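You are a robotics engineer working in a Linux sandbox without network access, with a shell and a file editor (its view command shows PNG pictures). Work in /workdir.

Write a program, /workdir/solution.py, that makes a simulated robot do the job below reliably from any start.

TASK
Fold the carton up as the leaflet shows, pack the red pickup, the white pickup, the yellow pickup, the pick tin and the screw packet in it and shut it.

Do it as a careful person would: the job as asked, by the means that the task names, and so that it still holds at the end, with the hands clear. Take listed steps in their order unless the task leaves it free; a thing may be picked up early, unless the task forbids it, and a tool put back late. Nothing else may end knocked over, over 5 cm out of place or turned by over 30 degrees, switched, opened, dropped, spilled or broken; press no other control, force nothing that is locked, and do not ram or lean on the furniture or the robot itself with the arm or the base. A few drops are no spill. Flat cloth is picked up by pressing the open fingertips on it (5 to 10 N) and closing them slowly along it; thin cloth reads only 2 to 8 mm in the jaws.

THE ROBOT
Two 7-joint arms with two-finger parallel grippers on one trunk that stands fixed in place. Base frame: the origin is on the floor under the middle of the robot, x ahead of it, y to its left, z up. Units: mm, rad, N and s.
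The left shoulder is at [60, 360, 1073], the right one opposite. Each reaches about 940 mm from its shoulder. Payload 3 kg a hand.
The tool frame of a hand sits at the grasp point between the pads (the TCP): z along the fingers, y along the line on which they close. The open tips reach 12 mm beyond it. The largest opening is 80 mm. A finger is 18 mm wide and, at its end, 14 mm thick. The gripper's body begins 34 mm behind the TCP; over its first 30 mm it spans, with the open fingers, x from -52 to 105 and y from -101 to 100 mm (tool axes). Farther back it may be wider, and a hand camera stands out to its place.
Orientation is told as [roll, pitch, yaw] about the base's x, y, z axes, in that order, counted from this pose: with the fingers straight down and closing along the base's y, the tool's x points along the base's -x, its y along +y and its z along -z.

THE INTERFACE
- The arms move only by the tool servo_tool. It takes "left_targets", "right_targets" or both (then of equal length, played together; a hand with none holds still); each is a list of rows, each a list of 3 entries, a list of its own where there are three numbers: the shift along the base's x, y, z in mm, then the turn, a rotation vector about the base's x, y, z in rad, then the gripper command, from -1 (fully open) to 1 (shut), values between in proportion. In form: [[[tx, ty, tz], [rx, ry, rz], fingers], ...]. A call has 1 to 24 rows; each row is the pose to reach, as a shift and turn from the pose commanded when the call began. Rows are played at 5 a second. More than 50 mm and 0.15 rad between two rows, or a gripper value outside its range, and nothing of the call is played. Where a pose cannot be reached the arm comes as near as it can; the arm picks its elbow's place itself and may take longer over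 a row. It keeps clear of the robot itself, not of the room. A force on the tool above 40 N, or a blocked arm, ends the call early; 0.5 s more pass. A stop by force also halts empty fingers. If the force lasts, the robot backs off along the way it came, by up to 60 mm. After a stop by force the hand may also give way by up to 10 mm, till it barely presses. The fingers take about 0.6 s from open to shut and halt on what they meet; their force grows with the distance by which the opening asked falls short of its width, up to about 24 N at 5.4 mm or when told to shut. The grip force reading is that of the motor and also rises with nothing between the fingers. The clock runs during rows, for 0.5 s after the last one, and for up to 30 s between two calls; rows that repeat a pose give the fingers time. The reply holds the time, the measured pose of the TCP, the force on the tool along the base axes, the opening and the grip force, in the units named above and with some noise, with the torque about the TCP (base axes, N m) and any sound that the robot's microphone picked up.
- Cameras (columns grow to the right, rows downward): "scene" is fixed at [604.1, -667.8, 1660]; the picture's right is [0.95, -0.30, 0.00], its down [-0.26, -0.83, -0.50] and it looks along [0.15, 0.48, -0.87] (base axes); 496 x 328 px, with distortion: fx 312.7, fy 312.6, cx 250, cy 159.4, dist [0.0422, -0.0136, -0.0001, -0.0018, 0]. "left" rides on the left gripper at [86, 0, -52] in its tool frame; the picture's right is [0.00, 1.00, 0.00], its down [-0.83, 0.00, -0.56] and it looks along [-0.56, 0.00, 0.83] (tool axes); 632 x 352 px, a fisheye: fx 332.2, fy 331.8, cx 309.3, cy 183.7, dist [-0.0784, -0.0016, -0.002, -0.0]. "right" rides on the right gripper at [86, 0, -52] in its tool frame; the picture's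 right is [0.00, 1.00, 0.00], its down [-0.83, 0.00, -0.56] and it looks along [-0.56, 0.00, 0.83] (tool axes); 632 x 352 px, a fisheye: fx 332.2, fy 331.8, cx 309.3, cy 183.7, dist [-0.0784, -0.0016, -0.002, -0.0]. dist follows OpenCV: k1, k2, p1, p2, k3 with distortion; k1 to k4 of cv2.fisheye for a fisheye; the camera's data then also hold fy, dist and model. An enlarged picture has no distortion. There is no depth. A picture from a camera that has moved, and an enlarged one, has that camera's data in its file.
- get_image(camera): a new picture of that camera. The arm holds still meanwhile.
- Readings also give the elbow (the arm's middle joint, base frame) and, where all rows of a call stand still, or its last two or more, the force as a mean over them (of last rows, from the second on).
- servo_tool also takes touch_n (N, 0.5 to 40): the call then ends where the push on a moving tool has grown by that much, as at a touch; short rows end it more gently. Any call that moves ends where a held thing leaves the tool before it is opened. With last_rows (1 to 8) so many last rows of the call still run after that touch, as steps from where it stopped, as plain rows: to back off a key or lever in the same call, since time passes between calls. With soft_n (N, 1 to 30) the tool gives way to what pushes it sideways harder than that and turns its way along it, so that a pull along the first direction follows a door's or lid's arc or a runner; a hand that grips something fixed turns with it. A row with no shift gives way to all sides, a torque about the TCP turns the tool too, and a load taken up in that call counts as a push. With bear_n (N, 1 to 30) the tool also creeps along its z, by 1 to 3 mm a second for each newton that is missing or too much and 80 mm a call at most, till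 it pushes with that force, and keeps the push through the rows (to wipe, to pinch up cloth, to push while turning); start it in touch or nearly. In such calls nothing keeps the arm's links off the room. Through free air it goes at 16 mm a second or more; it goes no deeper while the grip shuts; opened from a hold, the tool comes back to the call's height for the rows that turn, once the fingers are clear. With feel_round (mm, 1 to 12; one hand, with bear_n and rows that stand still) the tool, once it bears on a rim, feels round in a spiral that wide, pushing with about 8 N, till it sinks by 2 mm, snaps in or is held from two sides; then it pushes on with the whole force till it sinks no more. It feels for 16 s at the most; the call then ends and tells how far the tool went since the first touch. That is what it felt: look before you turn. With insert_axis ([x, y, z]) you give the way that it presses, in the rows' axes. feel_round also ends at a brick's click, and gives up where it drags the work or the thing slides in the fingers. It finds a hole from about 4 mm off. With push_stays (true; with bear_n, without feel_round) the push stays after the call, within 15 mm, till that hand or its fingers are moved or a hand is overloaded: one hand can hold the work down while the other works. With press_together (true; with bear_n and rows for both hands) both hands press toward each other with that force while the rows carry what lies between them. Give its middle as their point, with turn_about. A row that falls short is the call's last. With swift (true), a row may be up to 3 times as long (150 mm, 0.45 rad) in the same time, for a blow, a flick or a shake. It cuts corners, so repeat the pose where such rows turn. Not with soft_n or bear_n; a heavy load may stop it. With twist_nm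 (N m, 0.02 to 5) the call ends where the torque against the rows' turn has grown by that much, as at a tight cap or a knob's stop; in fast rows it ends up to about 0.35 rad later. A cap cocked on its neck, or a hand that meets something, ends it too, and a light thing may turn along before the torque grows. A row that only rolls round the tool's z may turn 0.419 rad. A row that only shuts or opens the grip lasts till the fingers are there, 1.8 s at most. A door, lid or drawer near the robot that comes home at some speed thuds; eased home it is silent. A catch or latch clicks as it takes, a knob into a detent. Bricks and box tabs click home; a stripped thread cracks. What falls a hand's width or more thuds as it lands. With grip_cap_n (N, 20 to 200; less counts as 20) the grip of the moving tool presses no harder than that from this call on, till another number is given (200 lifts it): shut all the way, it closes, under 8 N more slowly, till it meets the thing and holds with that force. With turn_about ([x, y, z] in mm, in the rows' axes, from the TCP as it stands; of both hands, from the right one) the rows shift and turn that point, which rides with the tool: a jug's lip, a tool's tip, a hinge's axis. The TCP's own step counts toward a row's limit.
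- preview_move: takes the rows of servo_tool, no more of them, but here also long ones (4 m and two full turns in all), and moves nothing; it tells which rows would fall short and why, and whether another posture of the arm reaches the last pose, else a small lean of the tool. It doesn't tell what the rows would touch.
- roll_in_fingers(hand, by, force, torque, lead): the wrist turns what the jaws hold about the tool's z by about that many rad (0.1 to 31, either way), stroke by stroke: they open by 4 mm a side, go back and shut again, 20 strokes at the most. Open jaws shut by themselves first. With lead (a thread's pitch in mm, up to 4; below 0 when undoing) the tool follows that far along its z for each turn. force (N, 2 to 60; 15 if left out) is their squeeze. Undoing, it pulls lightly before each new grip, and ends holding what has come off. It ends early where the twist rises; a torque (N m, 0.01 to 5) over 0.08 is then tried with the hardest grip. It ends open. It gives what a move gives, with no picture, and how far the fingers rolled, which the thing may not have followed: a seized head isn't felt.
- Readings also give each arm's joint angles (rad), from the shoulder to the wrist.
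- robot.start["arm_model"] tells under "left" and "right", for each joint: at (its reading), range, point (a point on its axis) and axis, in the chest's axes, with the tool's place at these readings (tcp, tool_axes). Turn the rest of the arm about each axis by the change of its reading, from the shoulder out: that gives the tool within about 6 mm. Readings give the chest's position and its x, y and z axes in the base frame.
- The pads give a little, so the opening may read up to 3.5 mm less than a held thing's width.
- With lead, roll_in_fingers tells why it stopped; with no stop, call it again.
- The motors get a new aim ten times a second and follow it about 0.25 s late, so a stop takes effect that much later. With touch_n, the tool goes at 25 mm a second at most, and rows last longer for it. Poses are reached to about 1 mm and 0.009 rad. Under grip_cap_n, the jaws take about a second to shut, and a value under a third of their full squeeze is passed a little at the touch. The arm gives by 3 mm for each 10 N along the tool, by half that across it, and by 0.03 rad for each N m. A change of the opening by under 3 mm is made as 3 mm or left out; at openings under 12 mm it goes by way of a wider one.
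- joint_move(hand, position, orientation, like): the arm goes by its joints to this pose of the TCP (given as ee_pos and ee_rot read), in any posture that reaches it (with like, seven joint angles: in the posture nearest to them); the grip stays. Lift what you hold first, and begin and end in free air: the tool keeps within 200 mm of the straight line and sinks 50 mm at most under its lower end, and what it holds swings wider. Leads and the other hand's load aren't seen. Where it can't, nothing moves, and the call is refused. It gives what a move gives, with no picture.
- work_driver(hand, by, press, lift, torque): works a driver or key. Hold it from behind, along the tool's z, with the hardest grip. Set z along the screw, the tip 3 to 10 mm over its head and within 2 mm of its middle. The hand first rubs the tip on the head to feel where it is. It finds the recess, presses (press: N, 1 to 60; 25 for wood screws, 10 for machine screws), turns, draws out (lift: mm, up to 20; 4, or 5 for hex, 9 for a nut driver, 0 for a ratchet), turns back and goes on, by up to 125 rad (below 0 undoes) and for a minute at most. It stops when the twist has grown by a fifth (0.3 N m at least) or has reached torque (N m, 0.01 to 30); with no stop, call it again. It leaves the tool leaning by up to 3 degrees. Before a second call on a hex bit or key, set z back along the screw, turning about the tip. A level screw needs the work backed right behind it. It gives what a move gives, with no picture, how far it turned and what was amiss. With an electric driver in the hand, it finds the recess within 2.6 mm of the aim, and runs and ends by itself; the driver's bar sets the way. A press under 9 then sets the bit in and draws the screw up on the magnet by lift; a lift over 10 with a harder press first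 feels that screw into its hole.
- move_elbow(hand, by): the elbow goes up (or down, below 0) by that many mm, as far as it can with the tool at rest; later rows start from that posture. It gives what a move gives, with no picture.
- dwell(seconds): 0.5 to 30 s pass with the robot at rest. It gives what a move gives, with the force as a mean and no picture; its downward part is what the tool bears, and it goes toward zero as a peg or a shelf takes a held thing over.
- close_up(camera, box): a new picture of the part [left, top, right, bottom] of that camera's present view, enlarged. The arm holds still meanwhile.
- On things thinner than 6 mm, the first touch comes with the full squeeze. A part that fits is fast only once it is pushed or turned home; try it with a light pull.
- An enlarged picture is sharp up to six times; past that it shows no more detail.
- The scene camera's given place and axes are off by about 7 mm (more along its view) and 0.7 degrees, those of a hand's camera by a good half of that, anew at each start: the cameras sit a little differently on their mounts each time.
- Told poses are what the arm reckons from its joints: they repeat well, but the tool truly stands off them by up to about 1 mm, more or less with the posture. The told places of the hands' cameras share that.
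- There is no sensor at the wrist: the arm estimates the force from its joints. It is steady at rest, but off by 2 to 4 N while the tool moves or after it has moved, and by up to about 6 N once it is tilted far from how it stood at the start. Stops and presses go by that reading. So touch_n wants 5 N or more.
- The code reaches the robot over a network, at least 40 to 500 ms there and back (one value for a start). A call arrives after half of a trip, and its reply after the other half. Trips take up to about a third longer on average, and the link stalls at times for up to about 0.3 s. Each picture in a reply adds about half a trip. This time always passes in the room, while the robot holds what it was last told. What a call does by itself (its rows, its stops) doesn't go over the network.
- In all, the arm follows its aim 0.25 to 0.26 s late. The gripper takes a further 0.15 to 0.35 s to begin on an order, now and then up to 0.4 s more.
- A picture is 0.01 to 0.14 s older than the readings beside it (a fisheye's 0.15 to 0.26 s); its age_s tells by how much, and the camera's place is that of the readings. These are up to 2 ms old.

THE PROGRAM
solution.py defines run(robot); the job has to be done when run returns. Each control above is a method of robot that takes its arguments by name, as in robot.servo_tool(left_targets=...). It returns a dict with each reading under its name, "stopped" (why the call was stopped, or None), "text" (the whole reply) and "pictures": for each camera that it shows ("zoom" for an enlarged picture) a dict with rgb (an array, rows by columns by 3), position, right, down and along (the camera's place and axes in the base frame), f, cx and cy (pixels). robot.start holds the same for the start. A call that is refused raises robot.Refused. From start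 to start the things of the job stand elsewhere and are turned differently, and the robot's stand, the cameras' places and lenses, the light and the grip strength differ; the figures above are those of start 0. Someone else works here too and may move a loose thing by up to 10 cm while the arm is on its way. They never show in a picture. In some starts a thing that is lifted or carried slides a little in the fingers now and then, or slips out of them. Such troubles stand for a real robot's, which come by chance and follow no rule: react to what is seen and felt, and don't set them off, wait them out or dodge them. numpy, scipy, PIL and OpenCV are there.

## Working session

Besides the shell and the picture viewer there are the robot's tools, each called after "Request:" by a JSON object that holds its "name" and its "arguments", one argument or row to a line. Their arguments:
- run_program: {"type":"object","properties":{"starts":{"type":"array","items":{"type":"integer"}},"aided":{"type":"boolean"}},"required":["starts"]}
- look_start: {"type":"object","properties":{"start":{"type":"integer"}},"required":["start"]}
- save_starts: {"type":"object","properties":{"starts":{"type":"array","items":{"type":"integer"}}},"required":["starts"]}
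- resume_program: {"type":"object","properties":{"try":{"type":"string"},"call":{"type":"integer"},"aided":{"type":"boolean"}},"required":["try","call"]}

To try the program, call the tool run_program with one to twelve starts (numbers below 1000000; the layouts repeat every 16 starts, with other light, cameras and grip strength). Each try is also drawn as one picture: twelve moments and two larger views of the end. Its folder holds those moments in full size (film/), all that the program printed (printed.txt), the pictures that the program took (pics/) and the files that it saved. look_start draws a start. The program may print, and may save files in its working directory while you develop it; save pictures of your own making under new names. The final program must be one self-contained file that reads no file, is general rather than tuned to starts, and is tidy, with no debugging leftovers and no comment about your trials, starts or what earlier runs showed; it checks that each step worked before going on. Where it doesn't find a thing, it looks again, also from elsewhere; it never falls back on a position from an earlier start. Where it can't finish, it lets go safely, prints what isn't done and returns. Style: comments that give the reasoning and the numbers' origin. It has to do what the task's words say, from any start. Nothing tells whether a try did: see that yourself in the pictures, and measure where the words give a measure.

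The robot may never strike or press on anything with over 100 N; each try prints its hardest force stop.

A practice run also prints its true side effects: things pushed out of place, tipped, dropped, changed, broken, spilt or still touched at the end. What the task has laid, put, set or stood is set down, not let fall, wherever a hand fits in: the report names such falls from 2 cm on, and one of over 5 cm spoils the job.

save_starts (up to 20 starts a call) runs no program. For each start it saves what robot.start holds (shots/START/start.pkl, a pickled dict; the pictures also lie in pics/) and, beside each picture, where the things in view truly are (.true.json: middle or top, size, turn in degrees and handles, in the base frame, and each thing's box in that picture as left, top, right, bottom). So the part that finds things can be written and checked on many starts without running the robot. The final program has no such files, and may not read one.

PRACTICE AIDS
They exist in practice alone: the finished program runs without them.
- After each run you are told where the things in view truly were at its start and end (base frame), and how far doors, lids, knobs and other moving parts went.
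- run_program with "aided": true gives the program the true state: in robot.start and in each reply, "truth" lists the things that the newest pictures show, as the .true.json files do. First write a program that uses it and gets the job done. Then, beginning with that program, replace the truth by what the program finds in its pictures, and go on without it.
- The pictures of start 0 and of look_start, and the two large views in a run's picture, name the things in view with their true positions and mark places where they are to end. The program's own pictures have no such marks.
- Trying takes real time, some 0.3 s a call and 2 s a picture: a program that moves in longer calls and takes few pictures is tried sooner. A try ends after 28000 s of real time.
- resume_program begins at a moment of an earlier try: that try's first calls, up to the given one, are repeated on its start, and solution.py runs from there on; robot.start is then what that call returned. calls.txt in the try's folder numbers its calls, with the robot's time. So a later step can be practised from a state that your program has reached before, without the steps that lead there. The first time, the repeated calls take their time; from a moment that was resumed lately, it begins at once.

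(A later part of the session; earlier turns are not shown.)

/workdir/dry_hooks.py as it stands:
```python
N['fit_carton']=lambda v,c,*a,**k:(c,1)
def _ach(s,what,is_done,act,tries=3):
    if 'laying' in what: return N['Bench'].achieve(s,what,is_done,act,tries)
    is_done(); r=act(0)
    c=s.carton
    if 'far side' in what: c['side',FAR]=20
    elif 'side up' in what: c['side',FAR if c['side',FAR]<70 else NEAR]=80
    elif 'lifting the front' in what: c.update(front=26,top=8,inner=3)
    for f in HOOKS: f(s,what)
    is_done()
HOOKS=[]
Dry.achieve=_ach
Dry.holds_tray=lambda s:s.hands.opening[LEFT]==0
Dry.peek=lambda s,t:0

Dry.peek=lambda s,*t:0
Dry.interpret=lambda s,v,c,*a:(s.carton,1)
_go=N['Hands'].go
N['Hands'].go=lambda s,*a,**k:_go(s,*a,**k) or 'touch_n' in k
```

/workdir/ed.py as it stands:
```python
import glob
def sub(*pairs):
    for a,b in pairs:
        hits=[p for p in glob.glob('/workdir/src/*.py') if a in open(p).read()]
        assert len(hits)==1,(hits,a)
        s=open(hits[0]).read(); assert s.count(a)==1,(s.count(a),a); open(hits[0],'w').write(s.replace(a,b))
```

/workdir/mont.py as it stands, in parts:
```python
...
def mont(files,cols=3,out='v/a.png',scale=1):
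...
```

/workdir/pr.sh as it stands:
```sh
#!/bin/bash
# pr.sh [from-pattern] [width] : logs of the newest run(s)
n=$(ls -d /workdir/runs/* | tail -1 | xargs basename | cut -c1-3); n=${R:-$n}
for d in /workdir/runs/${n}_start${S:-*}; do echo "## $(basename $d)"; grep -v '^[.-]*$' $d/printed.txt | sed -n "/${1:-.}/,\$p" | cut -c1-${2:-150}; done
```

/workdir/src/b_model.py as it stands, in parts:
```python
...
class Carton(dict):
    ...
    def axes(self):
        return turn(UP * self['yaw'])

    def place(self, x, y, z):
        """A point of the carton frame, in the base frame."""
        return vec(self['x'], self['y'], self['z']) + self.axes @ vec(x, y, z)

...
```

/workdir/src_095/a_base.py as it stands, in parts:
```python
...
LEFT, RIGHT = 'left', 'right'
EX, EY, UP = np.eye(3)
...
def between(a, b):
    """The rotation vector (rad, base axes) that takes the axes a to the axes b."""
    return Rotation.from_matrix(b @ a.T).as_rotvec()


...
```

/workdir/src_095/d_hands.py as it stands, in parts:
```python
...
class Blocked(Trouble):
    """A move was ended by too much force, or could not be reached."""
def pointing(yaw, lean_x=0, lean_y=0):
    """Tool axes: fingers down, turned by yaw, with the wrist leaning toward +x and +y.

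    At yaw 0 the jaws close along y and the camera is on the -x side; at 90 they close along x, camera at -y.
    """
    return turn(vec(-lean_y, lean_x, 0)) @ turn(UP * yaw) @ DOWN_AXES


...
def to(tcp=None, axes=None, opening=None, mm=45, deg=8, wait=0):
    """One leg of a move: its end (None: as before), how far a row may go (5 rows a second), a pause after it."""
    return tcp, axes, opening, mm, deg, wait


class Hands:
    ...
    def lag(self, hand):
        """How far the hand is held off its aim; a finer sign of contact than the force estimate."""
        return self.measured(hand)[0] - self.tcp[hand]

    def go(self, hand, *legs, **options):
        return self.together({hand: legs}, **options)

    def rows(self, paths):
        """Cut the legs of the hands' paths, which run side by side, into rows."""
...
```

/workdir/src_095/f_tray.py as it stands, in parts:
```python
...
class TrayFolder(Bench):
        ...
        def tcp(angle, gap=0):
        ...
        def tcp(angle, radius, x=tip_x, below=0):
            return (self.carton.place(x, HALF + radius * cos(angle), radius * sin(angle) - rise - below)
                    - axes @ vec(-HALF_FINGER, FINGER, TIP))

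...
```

Request:
{"name": "run_program", "arguments": {
  "starts": [35,36],
  "aided": true
}}

```text
start 35: the program ran to its end; ended at 457 s after 225 calls; force stops 1, the hardest at 41 N; side effects: px box inner is still touched; picture: runs/096_start35/film.png
truly, at the start (base frame, mm): carton middle [742.0, -175.0, 741.0], turned 173.0 degrees; red pickup middle [619.0, 231.0, 758.0], turned 77.0 degrees; carton inside top [742.0, -176.0, 743.0], turned 173.0 degrees; white pickup middle [677.0, 221.0, 758.0], turned 68.0 degrees; yellow pickup middle [734.0, 211.0, 758.0], turned 75.0 degrees; pick tin middle [791.0, 145.0, 757.0], turned 83.0 degrees; screw packet middle [815.0, 222.0, 757.0], turned 67.0 degrees; carton right side middle [632.0, -160.0, 741.0], turned to 0.0 degrees (shut 90.0, open 0.0); carton right back ear middle [618.0, -270.0, 741.0], turned to 0.0 degrees (shut 90.0, open 0.0); grey t-shirt middle [715.0, 456.0, 781.0], its own corners (two of the hem, then the upper outer ends) [[579.0, 500.0, 742.0], [715.0, 474.0, 741.0], [629.0, 379.0, 743.0], [645.0, 535.0, 741.0]], the middle of its top edge [854.0, 447.0, 749.0], 13% lying open; carton right front ear middle [646.0, -49.0, 741.0], turned to -0.0 degrees (shut 90.0, open 0.0); carton right lid wing middle [614.0, -380.0, 741.0], turned to 0.0 degrees (shut 90.0, open 0.0); carton back wall middle [728.0, -285.0, 741.0], turned to -0.0 degrees (shut 90.0, open 0.0); carton lid middle [715.0, -390.0, 741.0], turned to 0.0 degrees (shut 90.0, open 0.0); carton front wall middle [756.0, -64.0, 741.0], turned to -0.0 degrees (shut 90.0, open 0.0); carton wall top middle [760.0, -36.0, 741.0], turned to -0.0 degrees (shut 90.0, open 0.0)
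truly, at the end (base frame, mm): carton middle [598.0, -218.0, 742.0], turned 179.0 degrees; carton inside top [598.0, -220.0, 743.0], turned 179.0 degrees; white pickup middle [677.0, 221.0, 758.0], turned 68.0 degrees; yellow pickup middle [734.0, 211.0, 758.0], turned 75.0 degrees; pick tin middle [791.0, 145.0, 757.0], turned 83.0 degrees; screw packet middle [815.0, 222.0, 757.0], turned 67.0 degrees; carton inner wall middle [600.0, -52.0, 741.0], turned to 0.6 degrees (shut 90.0, open 0.0); carton wall top middle [600.0, -79.0, 741.0], turned to -0.5 degrees (shut 90.0, open 0.0); carton front wall middle [600.0, -107.0, 741.0], turned to -0.0 degrees (shut 90.0, open 0.0); carton left side middle [691.0, -220.0, 765.0], turned to 74.8 degrees (shut 90.0, open 0.0); carton left front ear middle [665.0, -131.0, 773.0], turned to 79.0 degrees (shut 90.0, open 0.0); carton right front ear middle [534.0, -130.0, 773.0], turned to 81.2 degrees (shut 90.0, open 0.0); carton left back ear middle [664.0, -309.0, 772.0], turned to 77.0 degrees (shut 90.0, open 0.0); carton back wall middle [596.0, -330.0, 742.0], turned to -0.0 degrees (shut 90.0, open 0.0); carton right side middle [505.0, -217.0, 765.0], turned to 74.5 degrees (shut 90.0, open 0.0); carton right back ear middle [529.0, -309.0, 772.0], turned to 71.8 degrees (shut 90.0, open 0.0)
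truly, parts that move: carton right side turns from 90 (shut) to 0 (open) degrees: 0 at the start, 0 to 141.8 on the way, 74.5 at the end; carton right back ear turns from 90 (shut) to 0 (open) degrees: 0 at the start, -10.1 to 127.6 on the way, 71.8 at the end; carton right front ear turns from 90 (shut) to 0 (open) degrees: -0 at the start, -9.9 to 142.6 on the way, 81.2 at the end; carton right lid wing turns from 90 (shut) to 0 (open) degrees: 0 at the start, 0 to 0 on the way, -0 at the end; carton back wall turns from 90 (shut) to 0 (open) degrees: -0 at the start, -0.9 to 3.9 on the way, -0 at the end; carton lid turns from 90 (shut) to 0 (open) degrees: 0 at the start, -0.5 to 2.2 on the way, 0 at the end; carton front wall turns from 90 (shut) to 0 (open) degrees: -0 at the start, -13.9 to 0.5 on the way, -0 at the end; carton wall top turns from 90 (shut) to 0 (open) degrees: -0 at the start, -0.6 to 5.1 on the way, -0.5 at the end
Sf82 FEn81 FEf79 BEn62 BEf-4 d -0 2 -0
   fold_12 e[3 -3 14] F[-0 -1 0] w0 Sn78 Sf82 FEn81 FEf79 BEn76 BEf-4 d -0 2 -0
   fold_14 e[3 -3 14] F[-0 -0 -1] w0 Sn81 Sf82 FEn81 FEf79 BEn88 BEf-4 d -0 2 -0
   fold_16 e[3 -3 13] F[-1 -1 0] w0 Sn82 Sf82 FEn81 FEf79 BEn102 BEf-4 d -0 2 -0
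   fold_18 e[4 -3 14] F[2 0 0] w0 Sn82 Sf82 FEn81 FEf79 BEn118 BEf-4 d -0 2 -0
   fold_20 e[3 -3 14] F[-1 -3 0] w0 Sn80 Sf82 FEn81 FEf79 BEn128 BEf-4 d -0 2 -0
   fold_22 e[3 -3 14] F[1 -0 -0] w0 Sn76 Sf82 FEn81 FEf79 BEn111 BEf-4 d -0 2 -0
   fold_24 e[3 -3 14] F[2 1 -0] w0 Sn75 Sf82 FEn81 FEf79 BEn89 BEf-4 d -0 2 -0
   fold_26 e[4 -3 14] F[1 0 0] w0 Sn74 Sf82 FEn81 FEf79 BEn72 BEf-4 d -0 2 -0
   fold_28 e[3 -3 13] F[0 0 -0] w0 Sn74 Sf82 FEn81 FEf79 BEn72 BEf-4 d -0 2 -0
  see197 r q0.97 598 -220 -0.7 err 0.5 -2.3 0.3 BEn70/72 Sn76/74 Sf83/82
  see200 r q0.96 599 -220 -0.8 err 0.5 -2.1 0.2 BEf-2/-4 Sn76/74 Sf84/82
   fold_2 e[4 -4 14] F[-0 0 -1] w0 Sn74 Sf82 FEn81 FEf79 BEn72 BEf-4 d -1 2 -0
   fold_4 e[4 -3 14] F[2 2 0] w0 Sn74 Sf83 FEn81 FEf79 BEn72 BEf9 d -1 2 -0
   fold_6 e[4 -3 14] F[2 -3 0] w0 Sn74 Sf86 FEn81 FEf79 BEn72 BEf22 d -1 2 -0
   fold_8 e[3 -3 14] F[1 -1 1] w0 Sn74 Sf86 FEn81 FEf79 BEn72 BEf38 d -1 2 -0
   fold_10 e[3 -3 13] F[2 -2 -1] w0 Sn74 Sf81 FEn81 FEf79 BEn72 BEf57 d -1 2 -0
   fold_12 e[3 -4 13] F[1 -1 -2] w0 Sn74 Sf77 FEn81 FEf79 BEn72 BEf73 d -1 2 -0
   fold_14 e[4 -3 14] F[3 -1 -0] w0 Sn74 Sf82 FEn81 FEf79 BEn72 BEf88 d -1 2 -0
   fold_16 e[3 -3 14] F[0 -1 0] w0 Sn74 Sf85 FEn81 FEf79 BEn72 BEf106 d -1 2 -0
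   fold_18 e[3 -3 14] F[-1 0 1] w0 Sn74 Sf83 FEn81 FEf79 BEn72 BEf126 d -1 2 -0
   fold_20 e[3 -4 14] F[1 -2 1] w0 Sn74 Sf81 FEn81 FEf79 BEn72 BEf135 d -1 2 -0
   fold_22 e[4 -3 14] F[2 -1 -2] w0 Sn74 Sf76 FEn81 FEf79 BEn72 BEf116 d -1 2 -0
   fold_24 e[4 -3 14] F[2 1 -1] w0 Sn74 Sf75 FEn81 FEf79 BEn72 BEf89 d -1 2 -0
   fold_26 e[4 -2 14] F[0 0 1] w0 Sn74 Sf75 FEn81 FEf79 BEn72 BEf77 d -1 2 -0
   fold_28 e[3 -3 14] F[2 0 -2] w0 Sn74 Sf75 FEn81 FEf79 BEn72 BEf77 d -1 2 -0
  see218 r q0.99 598 -220 -0.9 err 0.4 -2.3 0.1 BEf76/77 Sn76/74 Sf76/75
== stand_sides call 218 t438
  see221 r q0.99 598 -220 -0.9 err 0.3 -2.3 0.1 Sn77/74 Sf76/75
== end call 225 t457
------------------------------------------------------------------------------------------------------------------------------------------------------------------------------------------------------------------------------------------------------------------------------------------------------------

start 36: the program ran to its end; ended at 364 s after 193 calls; force stops 0; side effects: px box inner is still touched; picture: runs/096_start36/film.png
truly, at the start (base frame, mm): carton middle [731.0, -166.0, 741.0], turned -164.0 degrees; red pickup middle [822.0, 235.0, 758.0], turned -70.0 degrees; carton inside top [732.0, -167.0, 743.0], turned -164.0 degrees; white pickup middle [768.0, 212.0, 758.0], turned -79.0 degrees; yellow pickup middle [714.0, 188.0, 758.0], turned -72.0 degrees; pick tin middle [630.0, 213.0, 757.0], turned -64.0 degrees; screw packet middle [652.0, 136.0, 757.0], turned -80.0 degrees; grey t-shirt middle [715.0, 456.0, 781.0], its own corners (two of the hem, then the upper outer ends) [[579.0, 500.0, 742.0], [715.0, 474.0, 741.0], [629.0, 379.0, 743.0], [645.0, 535.0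, 741.0]], the middle of its top edge [854.0, 447.0, 749.0], 13% lying open; packing board middle [723.0, 197.0, 744.0], turned -74.0 degrees; carton right side middle [625.0, -197.0, 741.0], turned to 0.0 degrees (shut 90.0, open 0.0); carton right front ear middle [593.0, -89.0, 741.0], turned to -0.0 degrees (shut 90.0, open 0.0); carton right back ear middle [656.0, -303.0, 741.0], turned to 0.0 degrees (shut 90.0, open 0.0); carton front wall middle [700.0, -59.0, 741.0], turned to -0.0 degrees (shut 90.0, open 0.0); carton wall top middle [692.0, -32.0, 741.0], turned to -0.0 degrees (shut 90.0, open 0.0); carton inner wall middle [684.0, -6.0, 741.0], turned to 0.0 degrees (shut 90.0, open 0.0); carton back wall middle [763.0, -272.0, 741.0], turned to -0.0 degrees (shut 90.0, open 0.0)
truly, at the end (base frame, mm): carton middle [591.0, -184.0, 742.0], turned 179.0 degrees; red pickup middle [822.0, 235.0, 758.0], turned -70.0 degrees; carton inside top [591.0, -186.0, 743.0], turned 179.0 degrees; white pickup middle [768.0, 212.0, 758.0], turned -79.0 degrees; yellow pickup middle [714.0, 188.0, 758.0], turned -72.0 degrees; screw packet middle [652.0, 136.0, 757.0], turned -80.0 degrees; carton inner wall middle [595.0, -18.0, 741.0], turned to 0.7 degrees (shut 90.0, open 0.0); carton wall top middle [594.0, -45.0, 741.0], turned to -0.6 degrees (shut 90.0, open 0.0); carton left side middle [681.0, -186.0, 766.0], turned to 81.9 degrees (shut 90.0, open 0.0); carton front wall middle [594.0, -73.0, 742.0], turned to -0.0 degrees (shut 90.0, open 0.0); carton right front ear middle [531.0, -95.0, 770.0], turned to 81.0 degrees (shut 90.0, open 0.0); carton left front ear middle [655.0, -98.0, 770.0], turned to 80.5 degrees (shut 90.0, open 0.0); carton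 left back ear middle [652.0, -272.0, 770.0], turned to 83.7 degrees (shut 90.0, open 0.0); carton back wall middle [589.0, -296.0, 742.0], turned to 0.0 degrees (shut 90.0, open 0.0); carton right side middle [501.0, -182.0, 766.0], turned to 80.8 degrees (shut 90.0, open 0.0); carton right back ear middle [526.0, -268.0, 770.0], turned to 85.6 degrees (shut 90.0, open 0.0)
truly, parts that move: carton right side turns from 90 (shut) to 0 (open) degrees: 0 at the start, 0 to 140.9 on the way, 80.8 at the end; carton right front ear turns from 90 (shut) to 0 (open) degrees: -0 at the start, -8.2 to 142.7 on the way, 81 at the end; carton right back ear turns from 90 (shut) to 0 (open) degrees: 0 at the start, -8.3 to 150.8 on the way, 85.6 at the end; carton front wall turns from 90 (shut) to 0 (open) degrees: -0 at the start, -13.5 to 0.3 on the way, -0 at the end; carton wall top turns from 90 (shut) to 0 (open) degrees: -0 at the start, -0.6 to 4.6 on the way, -0.6 at the end; carton inner wall turns from 90 (shut) to 0 (open) degrees: 0 at the start, 0 to 4 on the way, 0.7 at the end; carton back wall turns from 90 (shut) to 0 (open) degrees: -0 at the start, -0.7 to 2.6 on the way, 0 at the end; carton left back ear turns from 90 (shut) to 0 (open) degrees: 0 at the start, -15.8 to 147.2 on the way, 83.7 at the end
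old_10 e[-1 0 1] F[0 -0 1] w0 Sn87 Sf71 FEn81 FEf80 BEn66 BEf-2 d -1 0 0
   fold_12 e[-1 0 0] F[1 1 -1] w0 Sn84 Sf71 FEn81 FEf80 BEn82 BEf-2 d -1 0 0
   fold_14 e[-0 0 1] F[1 -0 -0] w0 Sn90 Sf71 FEn81 FEf80 BEn98 BEf-2 d -1 0 0
   fold_16 e[-0 0 1] F[0 1 -0] w0 Sn89 Sf71 FEn81 FEf80 BEn116 BEf-2 d -1 0 0
   fold_18 e[-0 0 1] F[1 2 1] w0 Sn85 Sf71 FEn81 FEf80 BEn137 BEf-2 d -1 0 0
   fold_20 e[1 1 3] F[2 1 9] w0 Sn91 Sf71 FEn81 FEf80 BEn151 BEf-2 d -1 0 0
   fold_22 e[-0 0 1] F[-0 -0 -1] w0 Sn81 Sf71 FEn81 FEf80 BEn127 BEf-2 d -1 0 0
   fold_24 e[-1 -0 0] F[1 1 -1] w0 Sn77 Sf71 FEn81 FEf80 BEn97 BEf-2 d -1 0 0
   fold_26 e[-0 -0 -0] F[-1 3 1] w0 Sn77 Sf71 FEn81 FEf80 BEn86 BEf-2 d -1 0 0
   fold_28 e[0 1 -1] F[2 4 -2] w0 Sn77 Sf71 FEn81 FEf80 BEn86 BEf-2 d -1 0 0
  see165 r q0.89 591 -186 -1.1 err 0.2 -1.5 -0.1 BEn85/86 Sn79/77 Sf74/71
  see168 r q0.88 591 -185 -1.2 err 0.2 -1.4 -0.2 BEf-1/-2 Sn80/77 Sf74/71
   fold_2 e[0 0 1] F[2 3 2] w0 Sn77 Sf89 FEn81 FEf80 BEn86 BEf7 d -0 1 0
   fold_4 e[0 -0 0] F[1 3 1] w0 Sn77 Sf89 FEn81 FEf80 BEn86 BEf15 d -0 1 0
   fold_6 e[0 -0 1] F[4 0 -1] w0 Sn77 Sf89 FEn81 FEf80 BEn86 BEf31 d -0 1 0
   fold_8 e[-0 -0 -0] F[2 -1 -0] w0 Sn77 Sf91 FEn81 FEf80 BEn86 BEf48 d -0 1 0
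   fold_10 e[1 0 0] F[-1 -0 1] w0 Sn77 Sf87 FEn81 FEf80 BEn86 BEf66 d -0 1 0
   fold_12 e[0 -1 -0] F[0 -1 -1] w0 Sn77 Sf84 FEn81 FEf80 BEn86 BEf80 d -0 1 0
   fold_14 e[0 -0 -1] F[1 -1 2] w0 Sn77 Sf89 FEn81 FEf80 BEn86 BEf96 d -0 1 0
   fold_16 e[0 0 1] F[1 -0 -0] w0 Sn77 Sf88 FEn81 FEf80 BEn86 BEf115 d -0 1 0
   fold_18 e[1 -0 -0] F[-2 -0 -0] w0 Sn77 Sf82 FEn81 FEf80 BEn86 BEf136 d -0 1 0
   fold_20 e[-0 0 1] F[0 0 3] w0 Sn77 Sf83 FEn81 FEf80 BEn86 BEf147 d -0 1 0
   fold_22 e[-0 -0 0] F[1 0 -0] w0 Sn77 Sf77 FEn81 FEf80 BEn86 BEf124 d -0 1 0
   fold_24 e[0 -0 -1] F[-1 2 -0] w0 Sn77 Sf76 FEn81 FEf80 BEn86 BEf96 d -0 1 0
   fold_26 e[-0 0 -0] F[-2 1 2] w0 Sn77 Sf76 FEn81 FEf80 BEn86 BEf84 d -0 1 0
   fold_28 e[0 -0 -1] F[1 1 -1] w0 Sn77 Sf76 FEn81 FEf80 BEn86 BEf84 d -0 1 0
  see186 r q0.88 591 -186 -1.2 err -0.3 -1.6 -0.2 BEf82/84 Sn80/77 Sf78/76
== stand_sides call 186 t347
  see189 r q0.89 591 -186 -1.3 err -0.2 -1.9 -0.3 Sn80/77 Sf78/76
== end call 193 t364
------------------------------------------------------------------------------------------------------------------------------------------------------------------------------------------------------------------------------------------------------------------------------------------------------------
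```

```bash
cd /workdir; S=35 ./pr.sh . 150 | grep -v wound | head -120
```

```text
## 096_start35
== survey call 0 t0
   touch e[0 0 3] F[-2 -0 5] w0 d -0 2 0
   z 739.87 front 532 -0.2 room 119 [-2.1, -0.0, 1.4, -0.1, 0.2, 0.2]
== lay_blank call 17 t36
  see20 r q1.00 743 -175 -7.4 err 1.2 -1.2 -0.4
  see25 r q0.93 700 -169 -6.7 err 1.1 -1.1 0.3
  see31 r q0.93 593 -166 -0.6 err 1.6 -1.2 -0.6
== calibrate_left call 31 t67
   [1.0, -0.8, -5.3, 0.2, -0.3, -0.1]
== fold_sides call 41 t87
  see46 r q0.75 592 -166 -0.7 err 0.7 -1.5 -0.7 Sf2/-0
  see52 r q0.74 590 -167 -1.2 err 0.8 -0.8 -0.2 Sf25/25
  see58 r q0.97 590 -166 -1.1 err 0.8 -0.2 -0.1 Sf23/25
  see63 r q0.88 590 -167 -1.0 err 1.0 -0.7 0.0 Sf23/25
  see70 r q0.85 590 -167 -1.0 err 1.4 -1.4 0.0 Sf84/82
  see76 l q0.87 590 -166 -1.2 err 0.6 -0.1 -0.2 Sn-1/0 Sf83/82
  see82 l q0.86 590 -166 -1.2 err 0.9 -0.0 -0.2 Sn-1/0 Sf83/82
  see89 l q0.86 596 -166 -2.6 err 1.0 -0.5 -0.6 Sn82/81 Sf83/82
== fold_ears call 89 t205
  see92 l q0.95 596 -167 -2.5 err 0.9 -0.5 -0.5 FEf-3/-3 Sn82/81 Sf83/82
   fold_2 e[1 1 0] F[1 3 2] w0 Sn81 Sf84 FEn-3 FEf6 BEn-3 BEf-4 d -1 1 1
   fold_4 e[0 0 -1] F[2 0 0] w0 Sn81 Sf94 FEn-3 FEf14 BEn-3 BEf-4 d -1 1 1
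   fold_6 e[1 1 0] F[3 4 3] w0 Sn81 Sf102 FEn-3 FEf21 BEn-3 BEf-4 d -1 1 1
   fold_8 e[3 1 0] F[6 3 1] w0 Sn81 Sf114 FEn-3 FEf23 BEn-3 BEf-4 d -5 1 2
   fold_10 e[3 4 -0] F[5 10 2] w0 Sn81 Sf111 FEn-3 FEf35 BEn-3 BEf-4 d -5 1 2
   fold_12 e[3 5 1] F[5 12 2] w0 Sn81 Sf101 FEn-3 FEf50 BEn-3 BEf-4 d -5 -0 2
   fold_14 e[6 10 2] F[6 20 6] w0 Sn81 Sf100 FEn-3 FEf55 BEn-3 BEf-4 d -4 -1 1
   STOP stopped in row 2 (right hand): the force on the tool passed its limit at 41 N (the readings are from after the
Trouble with folding an ear in: stopped in row 2 (right hand): the force on the tool passed its limit at 41 N (the readings are from after the stop); 
  see108 l q0.90 578 -184 1.3 err 1.1 -0.3 0.3 FEf29/29 Sn82/81 Sf84/82
  see116 l q0.94 598 -219 -0.8 err 0.8 -0.3 0.2 FEf29/29 Sn81/81 Sf84/82
  see121 l q0.91 597 -219 -0.9 err 0.2 -0.2 0.1 FEf29/29 Sn82/81 Sf83/82
   fold_2 e[1 2 -0] F[1 1 0] w0 Sn81 Sf82 FEn-2 FEf37 BEn-3 BEf-4 d -0 0 -0
   fold_4 e[1 2 -0] F[2 3 -1] w0 Sn81 Sf86 FEn-2 FEf45 BEn-3 BEf-4 d -0 0 -0
   fold_6 e[2 2 1] F[2 1 1] w0 Sn81 Sf88 FEn-2 FEf53 BEn-3 BEf-4 d -0 0 -0
   fold_8 e[1 2 0] F[2 3 1] w0 Sn81 Sf87 FEn-2 FEf64 BEn-3 BEf-4 d -0 0 -0
   fold_10 e[1 2 -0] F[1 3 0] w0 Sn81 Sf85 FEn-2 FEf75 BEn-3 BEf-4 d -0 0 -0
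   fold_12 e[1 2 -1] F[3 3 -1] w0 Sn81 Sf82 FEn-2 FEf89 BEn-3 BEf-4 d -0 0 -0
   fold_14 e[1 2 0] F[2 3 0] w0 Sn81 Sf82 FEn-2 FEf103 BEn-3 BEf-4 d -0 0 -0
   fold_16 e[0 1 0] F[-1 0 2] w0 Sn81 Sf80 FEn-2 FEf119 BEn-3 BEf-4 d -0 0 -0
   fold_18 e[1 2 0] F[-0 2 0] w0 Sn81 Sf80 FEn-2 FEf133 BEn-3 BEf-4 d -0 0 -0
   fold_20 e[1 2 -0] F[0 3 0] w0 Sn81 Sf75 FEn-2 FEf138 BEn-3 BEf-4 d -0 0 -0
   fold_22 e[1 2 0] F[-1 2 1] w0 Sn81 Sf74 FEn-2 FEf122 BEn-3 BEf-4 d -0 0 -0
   fold_24 e[1 2 0] F[0 2 -1] w0 Sn81 Sf73 FEn-2 FEf94 BEn-3 BEf-4 d -0 0 -0
   fold_26 e[2 2 -0] F[1 1 1] w0 Sn81 Sf73 FEn-2 FEf79 BEn-3 BEf-4 d -0 0 -0
   fold_28 e[1 2 0] F[1 1 -2] w0 Sn81 Sf73 FEn-2 FEf79 BEn-3 BEf-4 d -0 0 -0
  see139 l q0.94 598 -219 -0.9 err 0.8 -0.5 0.1 FEf79/79 Sn81/81 Sf75/73
  see142 l q0.91 598 -219 -0.9 err 0.6 -0.5 0.1 FEn-3/-2 Sn81/81 Sf75/73
   fold_2 e[1 2 0] F[1 -0 -0] w0 Sn86 Sf73 FEn8 FEf79 BEn-3 BEf-4 d -1 0 -0
   fold_4 e[1 2 0] F[-1 1 1] w0 Sn91 Sf73 FEn14 FEf79 BEn-3 BEf-4 d -1 0 -0
   fold_6 e[1 2 0] F[0 2 -1] w0 Sn93 Sf73 FEn27 FEf79 BEn-3 BEf-4 d -1 0 -0
   fold_8 e[1 2 0] F[-0 1 1] w0 Sn92 Sf73 FEn42 FEf79 BEn-3 BEf-4 d -1 0 -0
   fold_10 e[1 3 0] F[-1 0 -0] w0 Sn86 Sf73 FEn60 FEf79 BEn-3 BEf-4 d -1 0 -0
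   fold_12 e[1 2 -0] F[0 2 0] w0 Sn82 Sf73 FEn77 FEf79 BEn-3 BEf-4 d -1 0 -0
   fold_14 e[1 3 0] F[2 2 -1] w0 Sn82 Sf73 FEn93 FEf79 BEn-3 BEf-4 d 2 -1 -1
   fold_16 e[1 2 0] F[1 1 2] w0 Sn82 Sf73 FEn114 FEf79 BEn-3 BEf-4 d 2 -1 -1
   fold_18 e[1 2 0] F[-0 1 -1] w0 Sn81 Sf73 FEn134 FEf79 BEn-3 BEf-4 d 2 -1 -1
   fold_20 e[1 2 0] F[2 -0 -0] w0 Sn78 Sf73 FEn143 FEf79 BEn-3 BEf-4 d 2 -1 -1
   fold_22 e[1 2 -0] F[0 0 -1] w0 Sn74 Sf73 FEn125 FEf79 BEn-3 BEf-4 d 2 -1 -1
   fold_24 e[0 2 -0] F[-1 0 -1] w0 Sn73 Sf73 FEn93 FEf79 BEn-3 BEf-4 d 2 -1 -1
   fold_26 e[1 2 0] F[-1 -0 0] w0 Sn73 Sf73 FEn81 FEf79 BEn-3 BEf-4 d 2 -1 -1
   fold_28 e[1 2 -0] F[-0 2 -1] w0 Sn73 Sf73 FEn81 FEf79 BEn-3 BEf-4 d 2 -1 -1
  see160 l q0.91 601 -220 -2.0 err 0.6 -0.3 0.0 FEn80/81 Sn75/73 Sf75/73
  see166 r q0.94 600 -221 -1.7 err 0.5 -1.1 0.3 BEn-2/-3 Sn75/73 Sf75/73
  see174 r q0.92 598 -220 -0.8 err 0.4 -1.8 0.2 BEn2/-3 Sn75/73 Sf84/82
  see179 r q0.94 598 -220 -0.8 err 0.4 -2.3 0.2 BEn-2/-3 Sn75/73 Sf83/82
   fold_2 e[3 -3 14] F[-1 0 -0] w0 Sn83 Sf82 FEn81 FEf79 BEn8 BEf-4 d -0 2 -0
   fold_4 e[4 -3 13] F[-1 1 -1] w0 Sn89 Sf82 FEn81 FEf79 BEn15 BEf-4 d -0 2 -0
   fold_6 e[4 -3 13] F[1 -3 1] w0 Sn90 Sf82 FEn81 FEf79 BEn29 BEf-4 d -0 2 -0
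   fold_8 e[4 -3 13] F[0 -2 -0] w0 Sn87 Sf82 FEn81 FEf79 BEn46 BEf-4 d -0 2 -0
   fold_10 e[3 -3 13] F[1 -2 -1] w0 Sn82 Sf82 FEn81 FEf79 BEn62 BEf-4 d -0 2 -0
   fold_12 e[3 -3 14] F[-0 -1 0] w0 Sn78 Sf82 FEn81 FEf79 BEn76 BEf-4 d -0 2 -0
   fold_14 e[3 -3 14] F[-0 -0 -1] w0 Sn81 Sf82 FEn81 FEf79 BEn88 BEf-4 d -0 2 -0
   fold_16 e[3 -3 13] F[-1 -1 0] w0 Sn82 Sf82 FEn81 FEf79 BEn102 BEf-4 d -0 2 -0
   fold_18 e[4 -3 14] F[2 0 0] w0 Sn82 Sf82 FEn81 FEf79 BEn118 BEf-4 d -0 2 -0
   fold_20 e[3 -3 14] F[-1 -3 0] w0 Sn80 Sf82 FEn81 FEf79 BEn128 BEf-4 d -0 2 -0
   fold_22 e[3 -3 14] F[1 -0 -0] w0 Sn76 Sf82 FEn81 FEf79 BEn111 BEf-4 d -0 2 -0
   fold_24 e[3 -3 14] F[2 1 -0] w0 Sn75 Sf82 FEn81 FEf79 BEn89 BEf-4 d -0 2 -0
   fold_26 e[4 -3 14] F[1 0 0] w0 Sn74 Sf82 FEn81 FEf79 BEn72 BEf-4 d -0 2 -0
   fold_28 e[3 -3 13] F[0 0 -0] w0 Sn74 Sf82 FEn81 FEf79 BEn72 BEf-4 d -0 2 -0
  see197 r q0.97 598 -220 -0.7 err 0.5 -2.3 0.3 BEn70/72 Sn76/74 Sf83/82
  see200 r q0.96 599 -220 -0.8 err 0.5 -2.1 0.2 BEf-2/-4 Sn76/74 Sf84/82
   fold_2 e[4 -4 14] F[-0 0 -1] w0 Sn74 Sf82 FEn81 FEf79 BEn72 BEf-4 d -1 2 -0
   fold_4 e[4 -3 14] F[2 2 0] w0 Sn74 Sf83 FEn81 FEf79 BEn72 BEf9 d -1 2 -0
   fold_6 e[4 -3 14] F[2 -3 0] w0 Sn74 Sf86 FEn81 FEf79 BEn72 BEf22 d -1 2 -0
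   fold_8 e[3 -3 14] F[1 -1 1] w0 Sn74 Sf86 FEn81 FEf79 BEn72 BEf38 d -1 2 -0
   fold_10 e[3 -3 13] F[2 -2 -1] w0 Sn74 Sf81 FEn81 FEf79 BEn72 BEf57 d -1 2 -0
   fold_12 e[3 -4 13] F[1 -1 -2] w0 Sn74 Sf77 FEn81 FEf79 BEn72 BEf73 d -1 2 -0
   fold_14 e[4 -3 14] F[3 -1 -0] w0 Sn74 Sf82 FEn81 FEf79 BEn72 BEf88 d -1 2 -0
   fold_16 e[3 -3 14] F[0 -1 0] w0 Sn74 Sf85 FEn81 FEf79 BEn72 BEf106 d -1 2 -0
   fold_18 e[3 -3 14] F[-1 0 1] w0 Sn74 Sf83 FEn81 FEf79 BEn72 BEf126 d -1 2 -0
   fold_20 e[3 -4 14] F[1 -2 1] w0 Sn74 Sf81 FEn81 FEf79 BEn72 BEf135 d -1 2 -0
   fold_22 e[4 -3 14] F[2 -1 -2] w0 Sn74 Sf76 FEn81 FEf79 BEn72 BEf116 d -1 2 -0
   fold_24 e[4 -3 14] F[2 1 -1] w0 Sn74 Sf75 FEn81 FEf79 BEn72 BEf89 d -1 2 -0
   fold_26 e[4 -2 14] F[0 0 1] w0 Sn74 Sf75 FEn81 FEf79 BEn72 BEf77 d -1 2 -0
   fold_28 e[3 -3 14] F[2 0 -2] w0 Sn74 Sf75 FEn81 FEf79 BEn72 BEf77 d -1 2 -0
  see218 r q0.99 598 -220 -0.9 err 0.4 -2.3 0.1 BEf76/77 Sn76/74 Sf76/75
== stand_sides call 218 t438
  see221 r q0.99 598 -220 -0.9 err 0.3 -2.3 0.1 Sn77/74 Sf76/75
== end call 225 t457
```

```bash
cd /workdir; S=36 ./pr.sh "== fold_ears" 110 | grep -v wound | head -12; grep -h -A1 "== fold_ears" runs/08[134]*/printed.txt | grep see | cut -c1-60 | tr '\n' ';'; python -c "
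from mont import mont
p='runs/096_start35/'
import glob; print(sorted(glob.glob(p+'film/*')))"; sed -n '92,104p' runs/096_start35/calls.txt | tr '\n' ';'
```

```text
## 096_start36
== fold_ears call 94 t203
  see97 l q0.95 596 -181 -2.0 err 1.5 -1.5 0.0 FEf-2/-3 Sn82/80 Sf83/82
   fold_2 e[-1 -0 1] F[-1 1 1] w0 Sn80 Sf81 FEn-1 FEf8 BEn-1 BEf-3 d -1 1 -0
   fold_4 e[-0 0 0] F[0 0 -1] w0 Sn80 Sf81 FEn-1 FEf14 BEn-1 BEf-3 d -1 1 -0
   fold_6 e[-0 -0 2] F[2 1 2] w0 Sn80 Sf81 FEn-1 FEf24 BEn-1 BEf-3 d -1 1 -0
   fold_8 e[1 0 0] F[2 2 -1] w0 Sn80 Sf81 FEn-1 FEf25 BEn-1 BEf-3 d -5 1 1
   fold_10 e[2 4 1] F[3 10 -1] w0 Sn80 Sf110 FEn-1 FEf36 BEn-1 BEf-3 d -6 1 2
   fold_12 e[3 6 1] F[2 12 2] w0 Sn80 Sf100 FEn-1 FEf50 BEn-1 BEf-2 d -6 0 1
   fold_14 e[5 10 1] F[3 22 4] w0 Sn80 Sf99 FEn-1 FEf57 BEn-1 BEf-2 d -5 -2 1
   fold_16 e[5 9 2] F[6 20 4] w0 Sn80 Sf93 FEn-1 FEf78 BEn-1 BEf-2 d -5 -5 1
   fold_18 e[-0 -1 1] F[-2 2 0] w0 Sn80 Sf79 FEn-1 FEf133 BEn-1 BEf-2 d -5 -5 1
  see84 l q0.91 641 -261 -5.1 err -0.1 -0.1 -0.1 FEf-4/-4 Sn;  see82 l q0.90 595 -218 -2.5 err 0.0 -0.5 -0.5 FEf-4/-5 Sn8;  see92 l q0.91 597 -193 -1.6 err -0.1 -0.7 0.4 FEf-5/-5 Sn8;  see86 l q0.90 593 -168 -2.5 err -0.8 -0.8 -0.5 FEf-4/-4 Sn;  see91 l q0.95 597 -178 -2.5 err -0.6 0.5 -0.5 FEf-4/-4 Sn8;  see90 l q0.94 595 -212 -3.1 err -0.5 -0.4 -0.1 FEf-4/-4 Sn;  see97 l q0.88 595 -227 -2.8 err -0.5 1.2 0.2 FEf-5/-4 Sn80;  see95 l q0.91 645 -210 -3.5 err -0.4 -0.9 -0.5 FEf-4/-4 Sn;  see98 l q0.91 596 -219 -2.0 err -0.5 -1.4 -0.0 FEf-3/-4 Sn;  see103 l q0.91 593 -259 -2.0 err -0.6 -1.4 0.0 FEf-3/-4 Sn;  see96 l q0.84 593 -174 -2.2 err -0.4 0.1 -0.2 FEf-5/-5 Sn8;  see109 l q0.85 608 -242 -5.5 err 0.7 -1.1 -0.5 FEf-2/-2 Sn;  see101 l q0.93 593 -231 -2.3 err -0.1 -0.4 -0.3 FEf-3/-3 S;  see95 l q0.95 595 -288 -2.6 err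 0.0 -2.5 0.4 FEf-3/-3 Sn81;['runs/096_start35/film/00_0s.png', 'runs/096_start35/film/01_24s.png', 'runs/096_start35/film/02_49s.png', 'runs/096_start35/film/03_75s.png', 'runs/096_start35/film/04_99s.png', 'runs/096_start35/film/05_132s.png', 'runs/096_start35/film/06_163s.png', 'runs/096_start35/film/07_207s.png', 'runs/096_start35/film/08_257s.png', 'runs/096_start35/film/09_327s.png', 'runs/096_start35/film/10_385s.png', 'runs/096_start35/film/11_457s.png']
92 208.8 s get_image;93 215.4 s servo_tool;94 216.8 s servo_tool;95 218.1 s servo_tool;96 219.4 s servo_tool;97 221.0 s servo_tool;98 222.3 s servo_tool;99 223.6 s servo_tool;100 224.8 s servo_tool;101 226.2 s servo_tool;102 228.4 s servo_tool;103 231.2 s servo_tool;104 236.1 s servo_tool;
```

```bash
cd /workdir; python - <<'E'
from ed import sub
sub(("""        self.lost_at = None     # where a held thing last left the fingers
""","""        self.lost_at = None     # where a held thing last left the fingers
        self.unsure = set()     # a stop makes the pose of that moment the commanded one, and that pose isn't told
"""),
("""            rows = rows[done:]
""","""            rows = rows[done:]
            if stop:
                self.unsure = {LEFT, RIGHT}
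"""),
("""                for hand in paths:
                    self.tcp[hand], self.axes[hand] = self.measured(hand)
                if 'left the tool' not in stop:
                    raise Blocked(stop or 'a pose was out of reach')
""","""                for hand in (LEFT, RIGHT):
                    if hand in paths or hand in stop:
                        self.tcp[hand], self.axes[hand] = self.measured(hand)
                if 'left the tool' not in stop:
                    raise Blocked(re.split(r' \\(the readings|;', stop)[0] or 'a pose was out of reach')
"""),
("""        self.go(hand, to(first, mm=25), *across, to(tcp, axes, mm=25))
""","""        if hand in self.unsure:     # in free air the hand stands within about 1 mm of where it was told to
            self.go(hand, to(first + UP * 10, mm=25, wait=0.2))
            self.unsure.discard(hand)
            measured = self.measured(hand)
            if np.linalg.norm(self.lag(hand)) > 1.8 or np.linalg.norm(between(self.axes[hand], measured[1])) > 0.018:
                self.tcp[hand], self.axes[hand] = measured
        self.go(hand, to(first, mm=25), *across, to(tcp, axes, mm=25))
"""),
("def fold_ear(self, hand, axes, ear, height):","def fold_ear(self, hand, axes, ear):"),
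("""            # Past square the finger slides up and toward the crease, or the ear's corner jams on the base.
""","""            # At first it pushes low, so that the side doesn't tip in. Past square it slides up and toward the
            # crease. Else the ear's corner would jam on the card under it.
"""),
("(height - 8, height + 4, height + 4, height - 12)","(14, 29, 29, 13)"),
("""                self.fold_ear(hand, self.axes(90), ear, 25)
""","""                self.fold_ear(hand, self.axes(90), ear)
"""),
("self.fold_ear(hand, self.axes(-90, 0, 10), ear, 25)","self.fold_ear(hand, self.axes(-90, 0, 10), ear)"),
("""            else:       # here the hand is turned so that its body passes the right hand, and leans to reach
                lean = lean_to_reach(self.carton.place(128, 130, 0), least=17)
                self.fold_ear(hand, pointing(self.carton['yaw'] + 135, *lean), ear, 29)
""","""            else:       # turned so that its body passes the right hand, and leaning along the ear to reach it
                self.fold_ear(hand, self.axes(135, 2, 24), ear)
"""),
("def lean_to_reach(place, least=0):","def lean_to_reach(place):"),
("* max(lean, least)","* lean"))
E
cat dr; sed -n 1,60p dry2.py
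```

```text
#!/bin/bash
# dr Class "stages" "x y yaw room"...
c=$1; st=$2; shift 2; i=0; for a in "$@"; do python dry2.py $c "$st" $a > /tmp/dr$i 2>&1 & i=$((i+1)); done; wait; for k in $(seq 0 $((i-1))); do cat /tmp/dr$k; done
"""dry2.py CLASS "stages" x y yaw room : kinematic dry run of the new program (vision returns what is expected)"""
import sys,glob,pickle,numpy as np
import coll,kin
src=''.join(open(f).read() for f in sorted(glob.glob('/workdir/src/[a-x]_*.py'))); N={}; exec(compile(src,'sol','exec'),N); globals().update(N)
S=pickle.load(open('/workdir/shots/15/start.pkl','rb')); K={LEFT:kin.KL,RIGHT:kin.KR}
class Mock:
    class Refused(Exception): pass
    def __init__(s):
        s.p={h:vec(*S[h+'_ee_pos']) for h in K}; s.R={h:DOWN_AXES for h in K}; s.g={h:-1 for h in K}; s.q={h:np.array(S[h+'_joint angles']) for h in K}; s.t=0; s.n=0; s.start=s.rep(); s.said=set()
    def rep(s):
        r={'clock':s.t,'stopped':None,'text':'','pictures':S['pictures']}
        for h in K: r.update({h+'_ee_pos':list(s.p[h]),h+'_ee_rot':list(kin.rpy_of(s.R[h])),h+'_grip_width':40*(1-s.g[h]),h+'_contact_force':[0,0,0],h+'_joint angles':list(s.q[h])})
        return r
    def say(s,kind,msg):
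        import traceback
        w=[f.name for f in traceback.extract_stack() if f.filename=='sol' and f.name not in('go','together','achieve','<lambda>','view_from')]; k=(kind,tuple(w[-3:]))
        if k not in s.said: s.said.add(k); print(' ','/'.join(w[-3:]),kind,msg)
    def servo_tool(s,**kw):
        s.n+=1; rows={h:kw[h+'_targets'] for h in K if h+'_targets' in kw}; p0,R0=dict(s.p),dict(s.R); worst=(99,); err=0; n=len(next(iter(rows.values()))); assert 0<n<=24
        for i in range(n):
            for h in rows:
                d,a,s.g[h]=rows[h][i]; p,R=p0[h]+d,kin.rv(a)@R0[h]; assert np.linalg.norm(p-s.p[h])<50 and np.linalg.norm(between(s.R[h],R))<.15; s.p[h],s.R[h]=p,R
                s.q[h],e=K[h].ik(p,R,s.q[h],12)
                m=np.minimum(s.q[h]-K[h].rng[:,0],K[h].rng[:,1]-s.q[h])
                if (m.min()<.12 or s.q[h][3]<.75) and e<1.5: s.say('limit',f'{h} q{m.argmin()+1 if m.min()<.12 else 4} {p.round()} {yaw_and_lean(h,R).round()} {s.q[h].round(1)}')
                if e>err: err,eh=e,(h,p.round(),yaw_and_lean(h,R).round(),s.q[h].round(1))
            if i%3==0 or i==n-1: worst=min(worst,coll.clear(s.q[LEFT],40*(1-s.g[LEFT]),s.q[RIGHT],40*(1-s.g[RIGHT])))
        s.t+=n*.2+.8
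        if err>1.5: s.say('short',f'{err:.0f} {eh}')
        if worst[0]<int(__import__('os').environ.get('CL',22)): s.say('clear',f'{worst} L{s.p[LEFT].round()} R{s.p[RIGHT].round()}')
        return s.rep()
    def joint_move(s,hand,position,orientation,like):
        s.q[hand],e=K[hand].ik(s.p[hand],s.R[hand],np.array(like),40); print('   elbow',hand,np.round(like,1),s.q[hand].round(1),round(e,1)); return s.rep()
    def __getattr__(s,n): return lambda **kw:s.rep()
class Dry(N[sys.argv[1]]):
    def report(s,*a,**k): pass
    def view(s,h): return None
    def observe(s,hand,point,angles,*a,**k): s.view_from(hand,s.carton.place(*point),s.axes(*angles))
exec(open('/workdir/dry_hooks.py').read())
m=Mock(); j=Dry(m); x,y,yaw,room=map(float,sys.argv[3:7]); j.carton=Carton.flat(x,y,740,yaw); j.front=Carton.flat(float((sys.argv+[531])[7]),0,740,0); j.room=room
j.hands.lag=lambda h:vec(0,0,10)
j.park(LEFT)
for n in sys.argv[2].split():
    if n=='tray': j.carton.update({k:89 for k in CREASES if k not in('back','lid','flap') and k[0]!='wing'}); continue
    if n=='lid': j.carton.update({'back':36,'flap':56}); continue
    getattr(j,n)()
print('dry',m.n,'calls',round(m.t),'s',[round(v) for v in j.on_table()])
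```

```bash
cd /workdir; for s in 44 45; do ls runs/095_start$s/pics | grep png | tail -42 | tr '\n' ' ' | sed 's/.png//g;s/_left/L/g;s/_right/R/g'; echo; done
```

```text
391R 394L 397R 400L 406R 414R 417L 420R 423L 429R 437R 440L 443R 446L 453R 456L 459L 461L 468R 475R 478L 481R 484L 491R 495L 497L 503R 510R 513L 516R 519L 522R 525L 528R 532L 535R 538L 541R 544L 547R 551R 573R 
400R 403L 409R 412L 421R 424L 427R 430L 436R 444R 447L 450R 453L 459R 466R 470L 473R 476L 482R 489R 492L 495R 498L 506R 509L 511L 517R 524R 527L 531R 534L 537R 540L 543R 546L 549R 552L 555R 558L 561R 565R 587R 
```

```bash
cd /workdir; cat dry_hooks.py | head -30; python -c "
from mont import mont
p='runs/095_start44/pics/'; q='runs/095_start45/pics/'
mont([p+f'{n}.png' for n in ('446_left','459_left','484_left','497_left')]+[q+f'{n}.png' for n in ('400_right','403_left','409_right','412_left')],cols=2)"
```

```text
N['fit_carton']=lambda v,c,*a,**k:(c,1)
def _ach(s,what,is_done,act,tries=3):
    if 'laying' in what: return N['Bench'].achieve(s,what,is_done,act,tries)
    is_done(); r=act(0)
    c=s.carton
    if 'far side' in what: c['side',FAR]=20
    elif 'side up' in what: c['side',FAR if c['side',FAR]<70 else NEAR]=80
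    elif 'lifting the front' in what: c.update(front=26,top=8,inner=3)
    for f in HOOKS: f(s,what)
    is_done()
HOOKS=[]
Dry.achieve=_ach
Dry.holds_tray=lambda s:s.hands.opening[LEFT]==0
Dry.peek=lambda s,t:0

Dry.peek=lambda s,*t:0
Dry.interpret=lambda s,v,c,*a:(s.carton,1)
_go=N['Hands'].go
N['Hands'].go=lambda s,*a,**k:_go(s,*a,**k) or 'touch_n' in k
```

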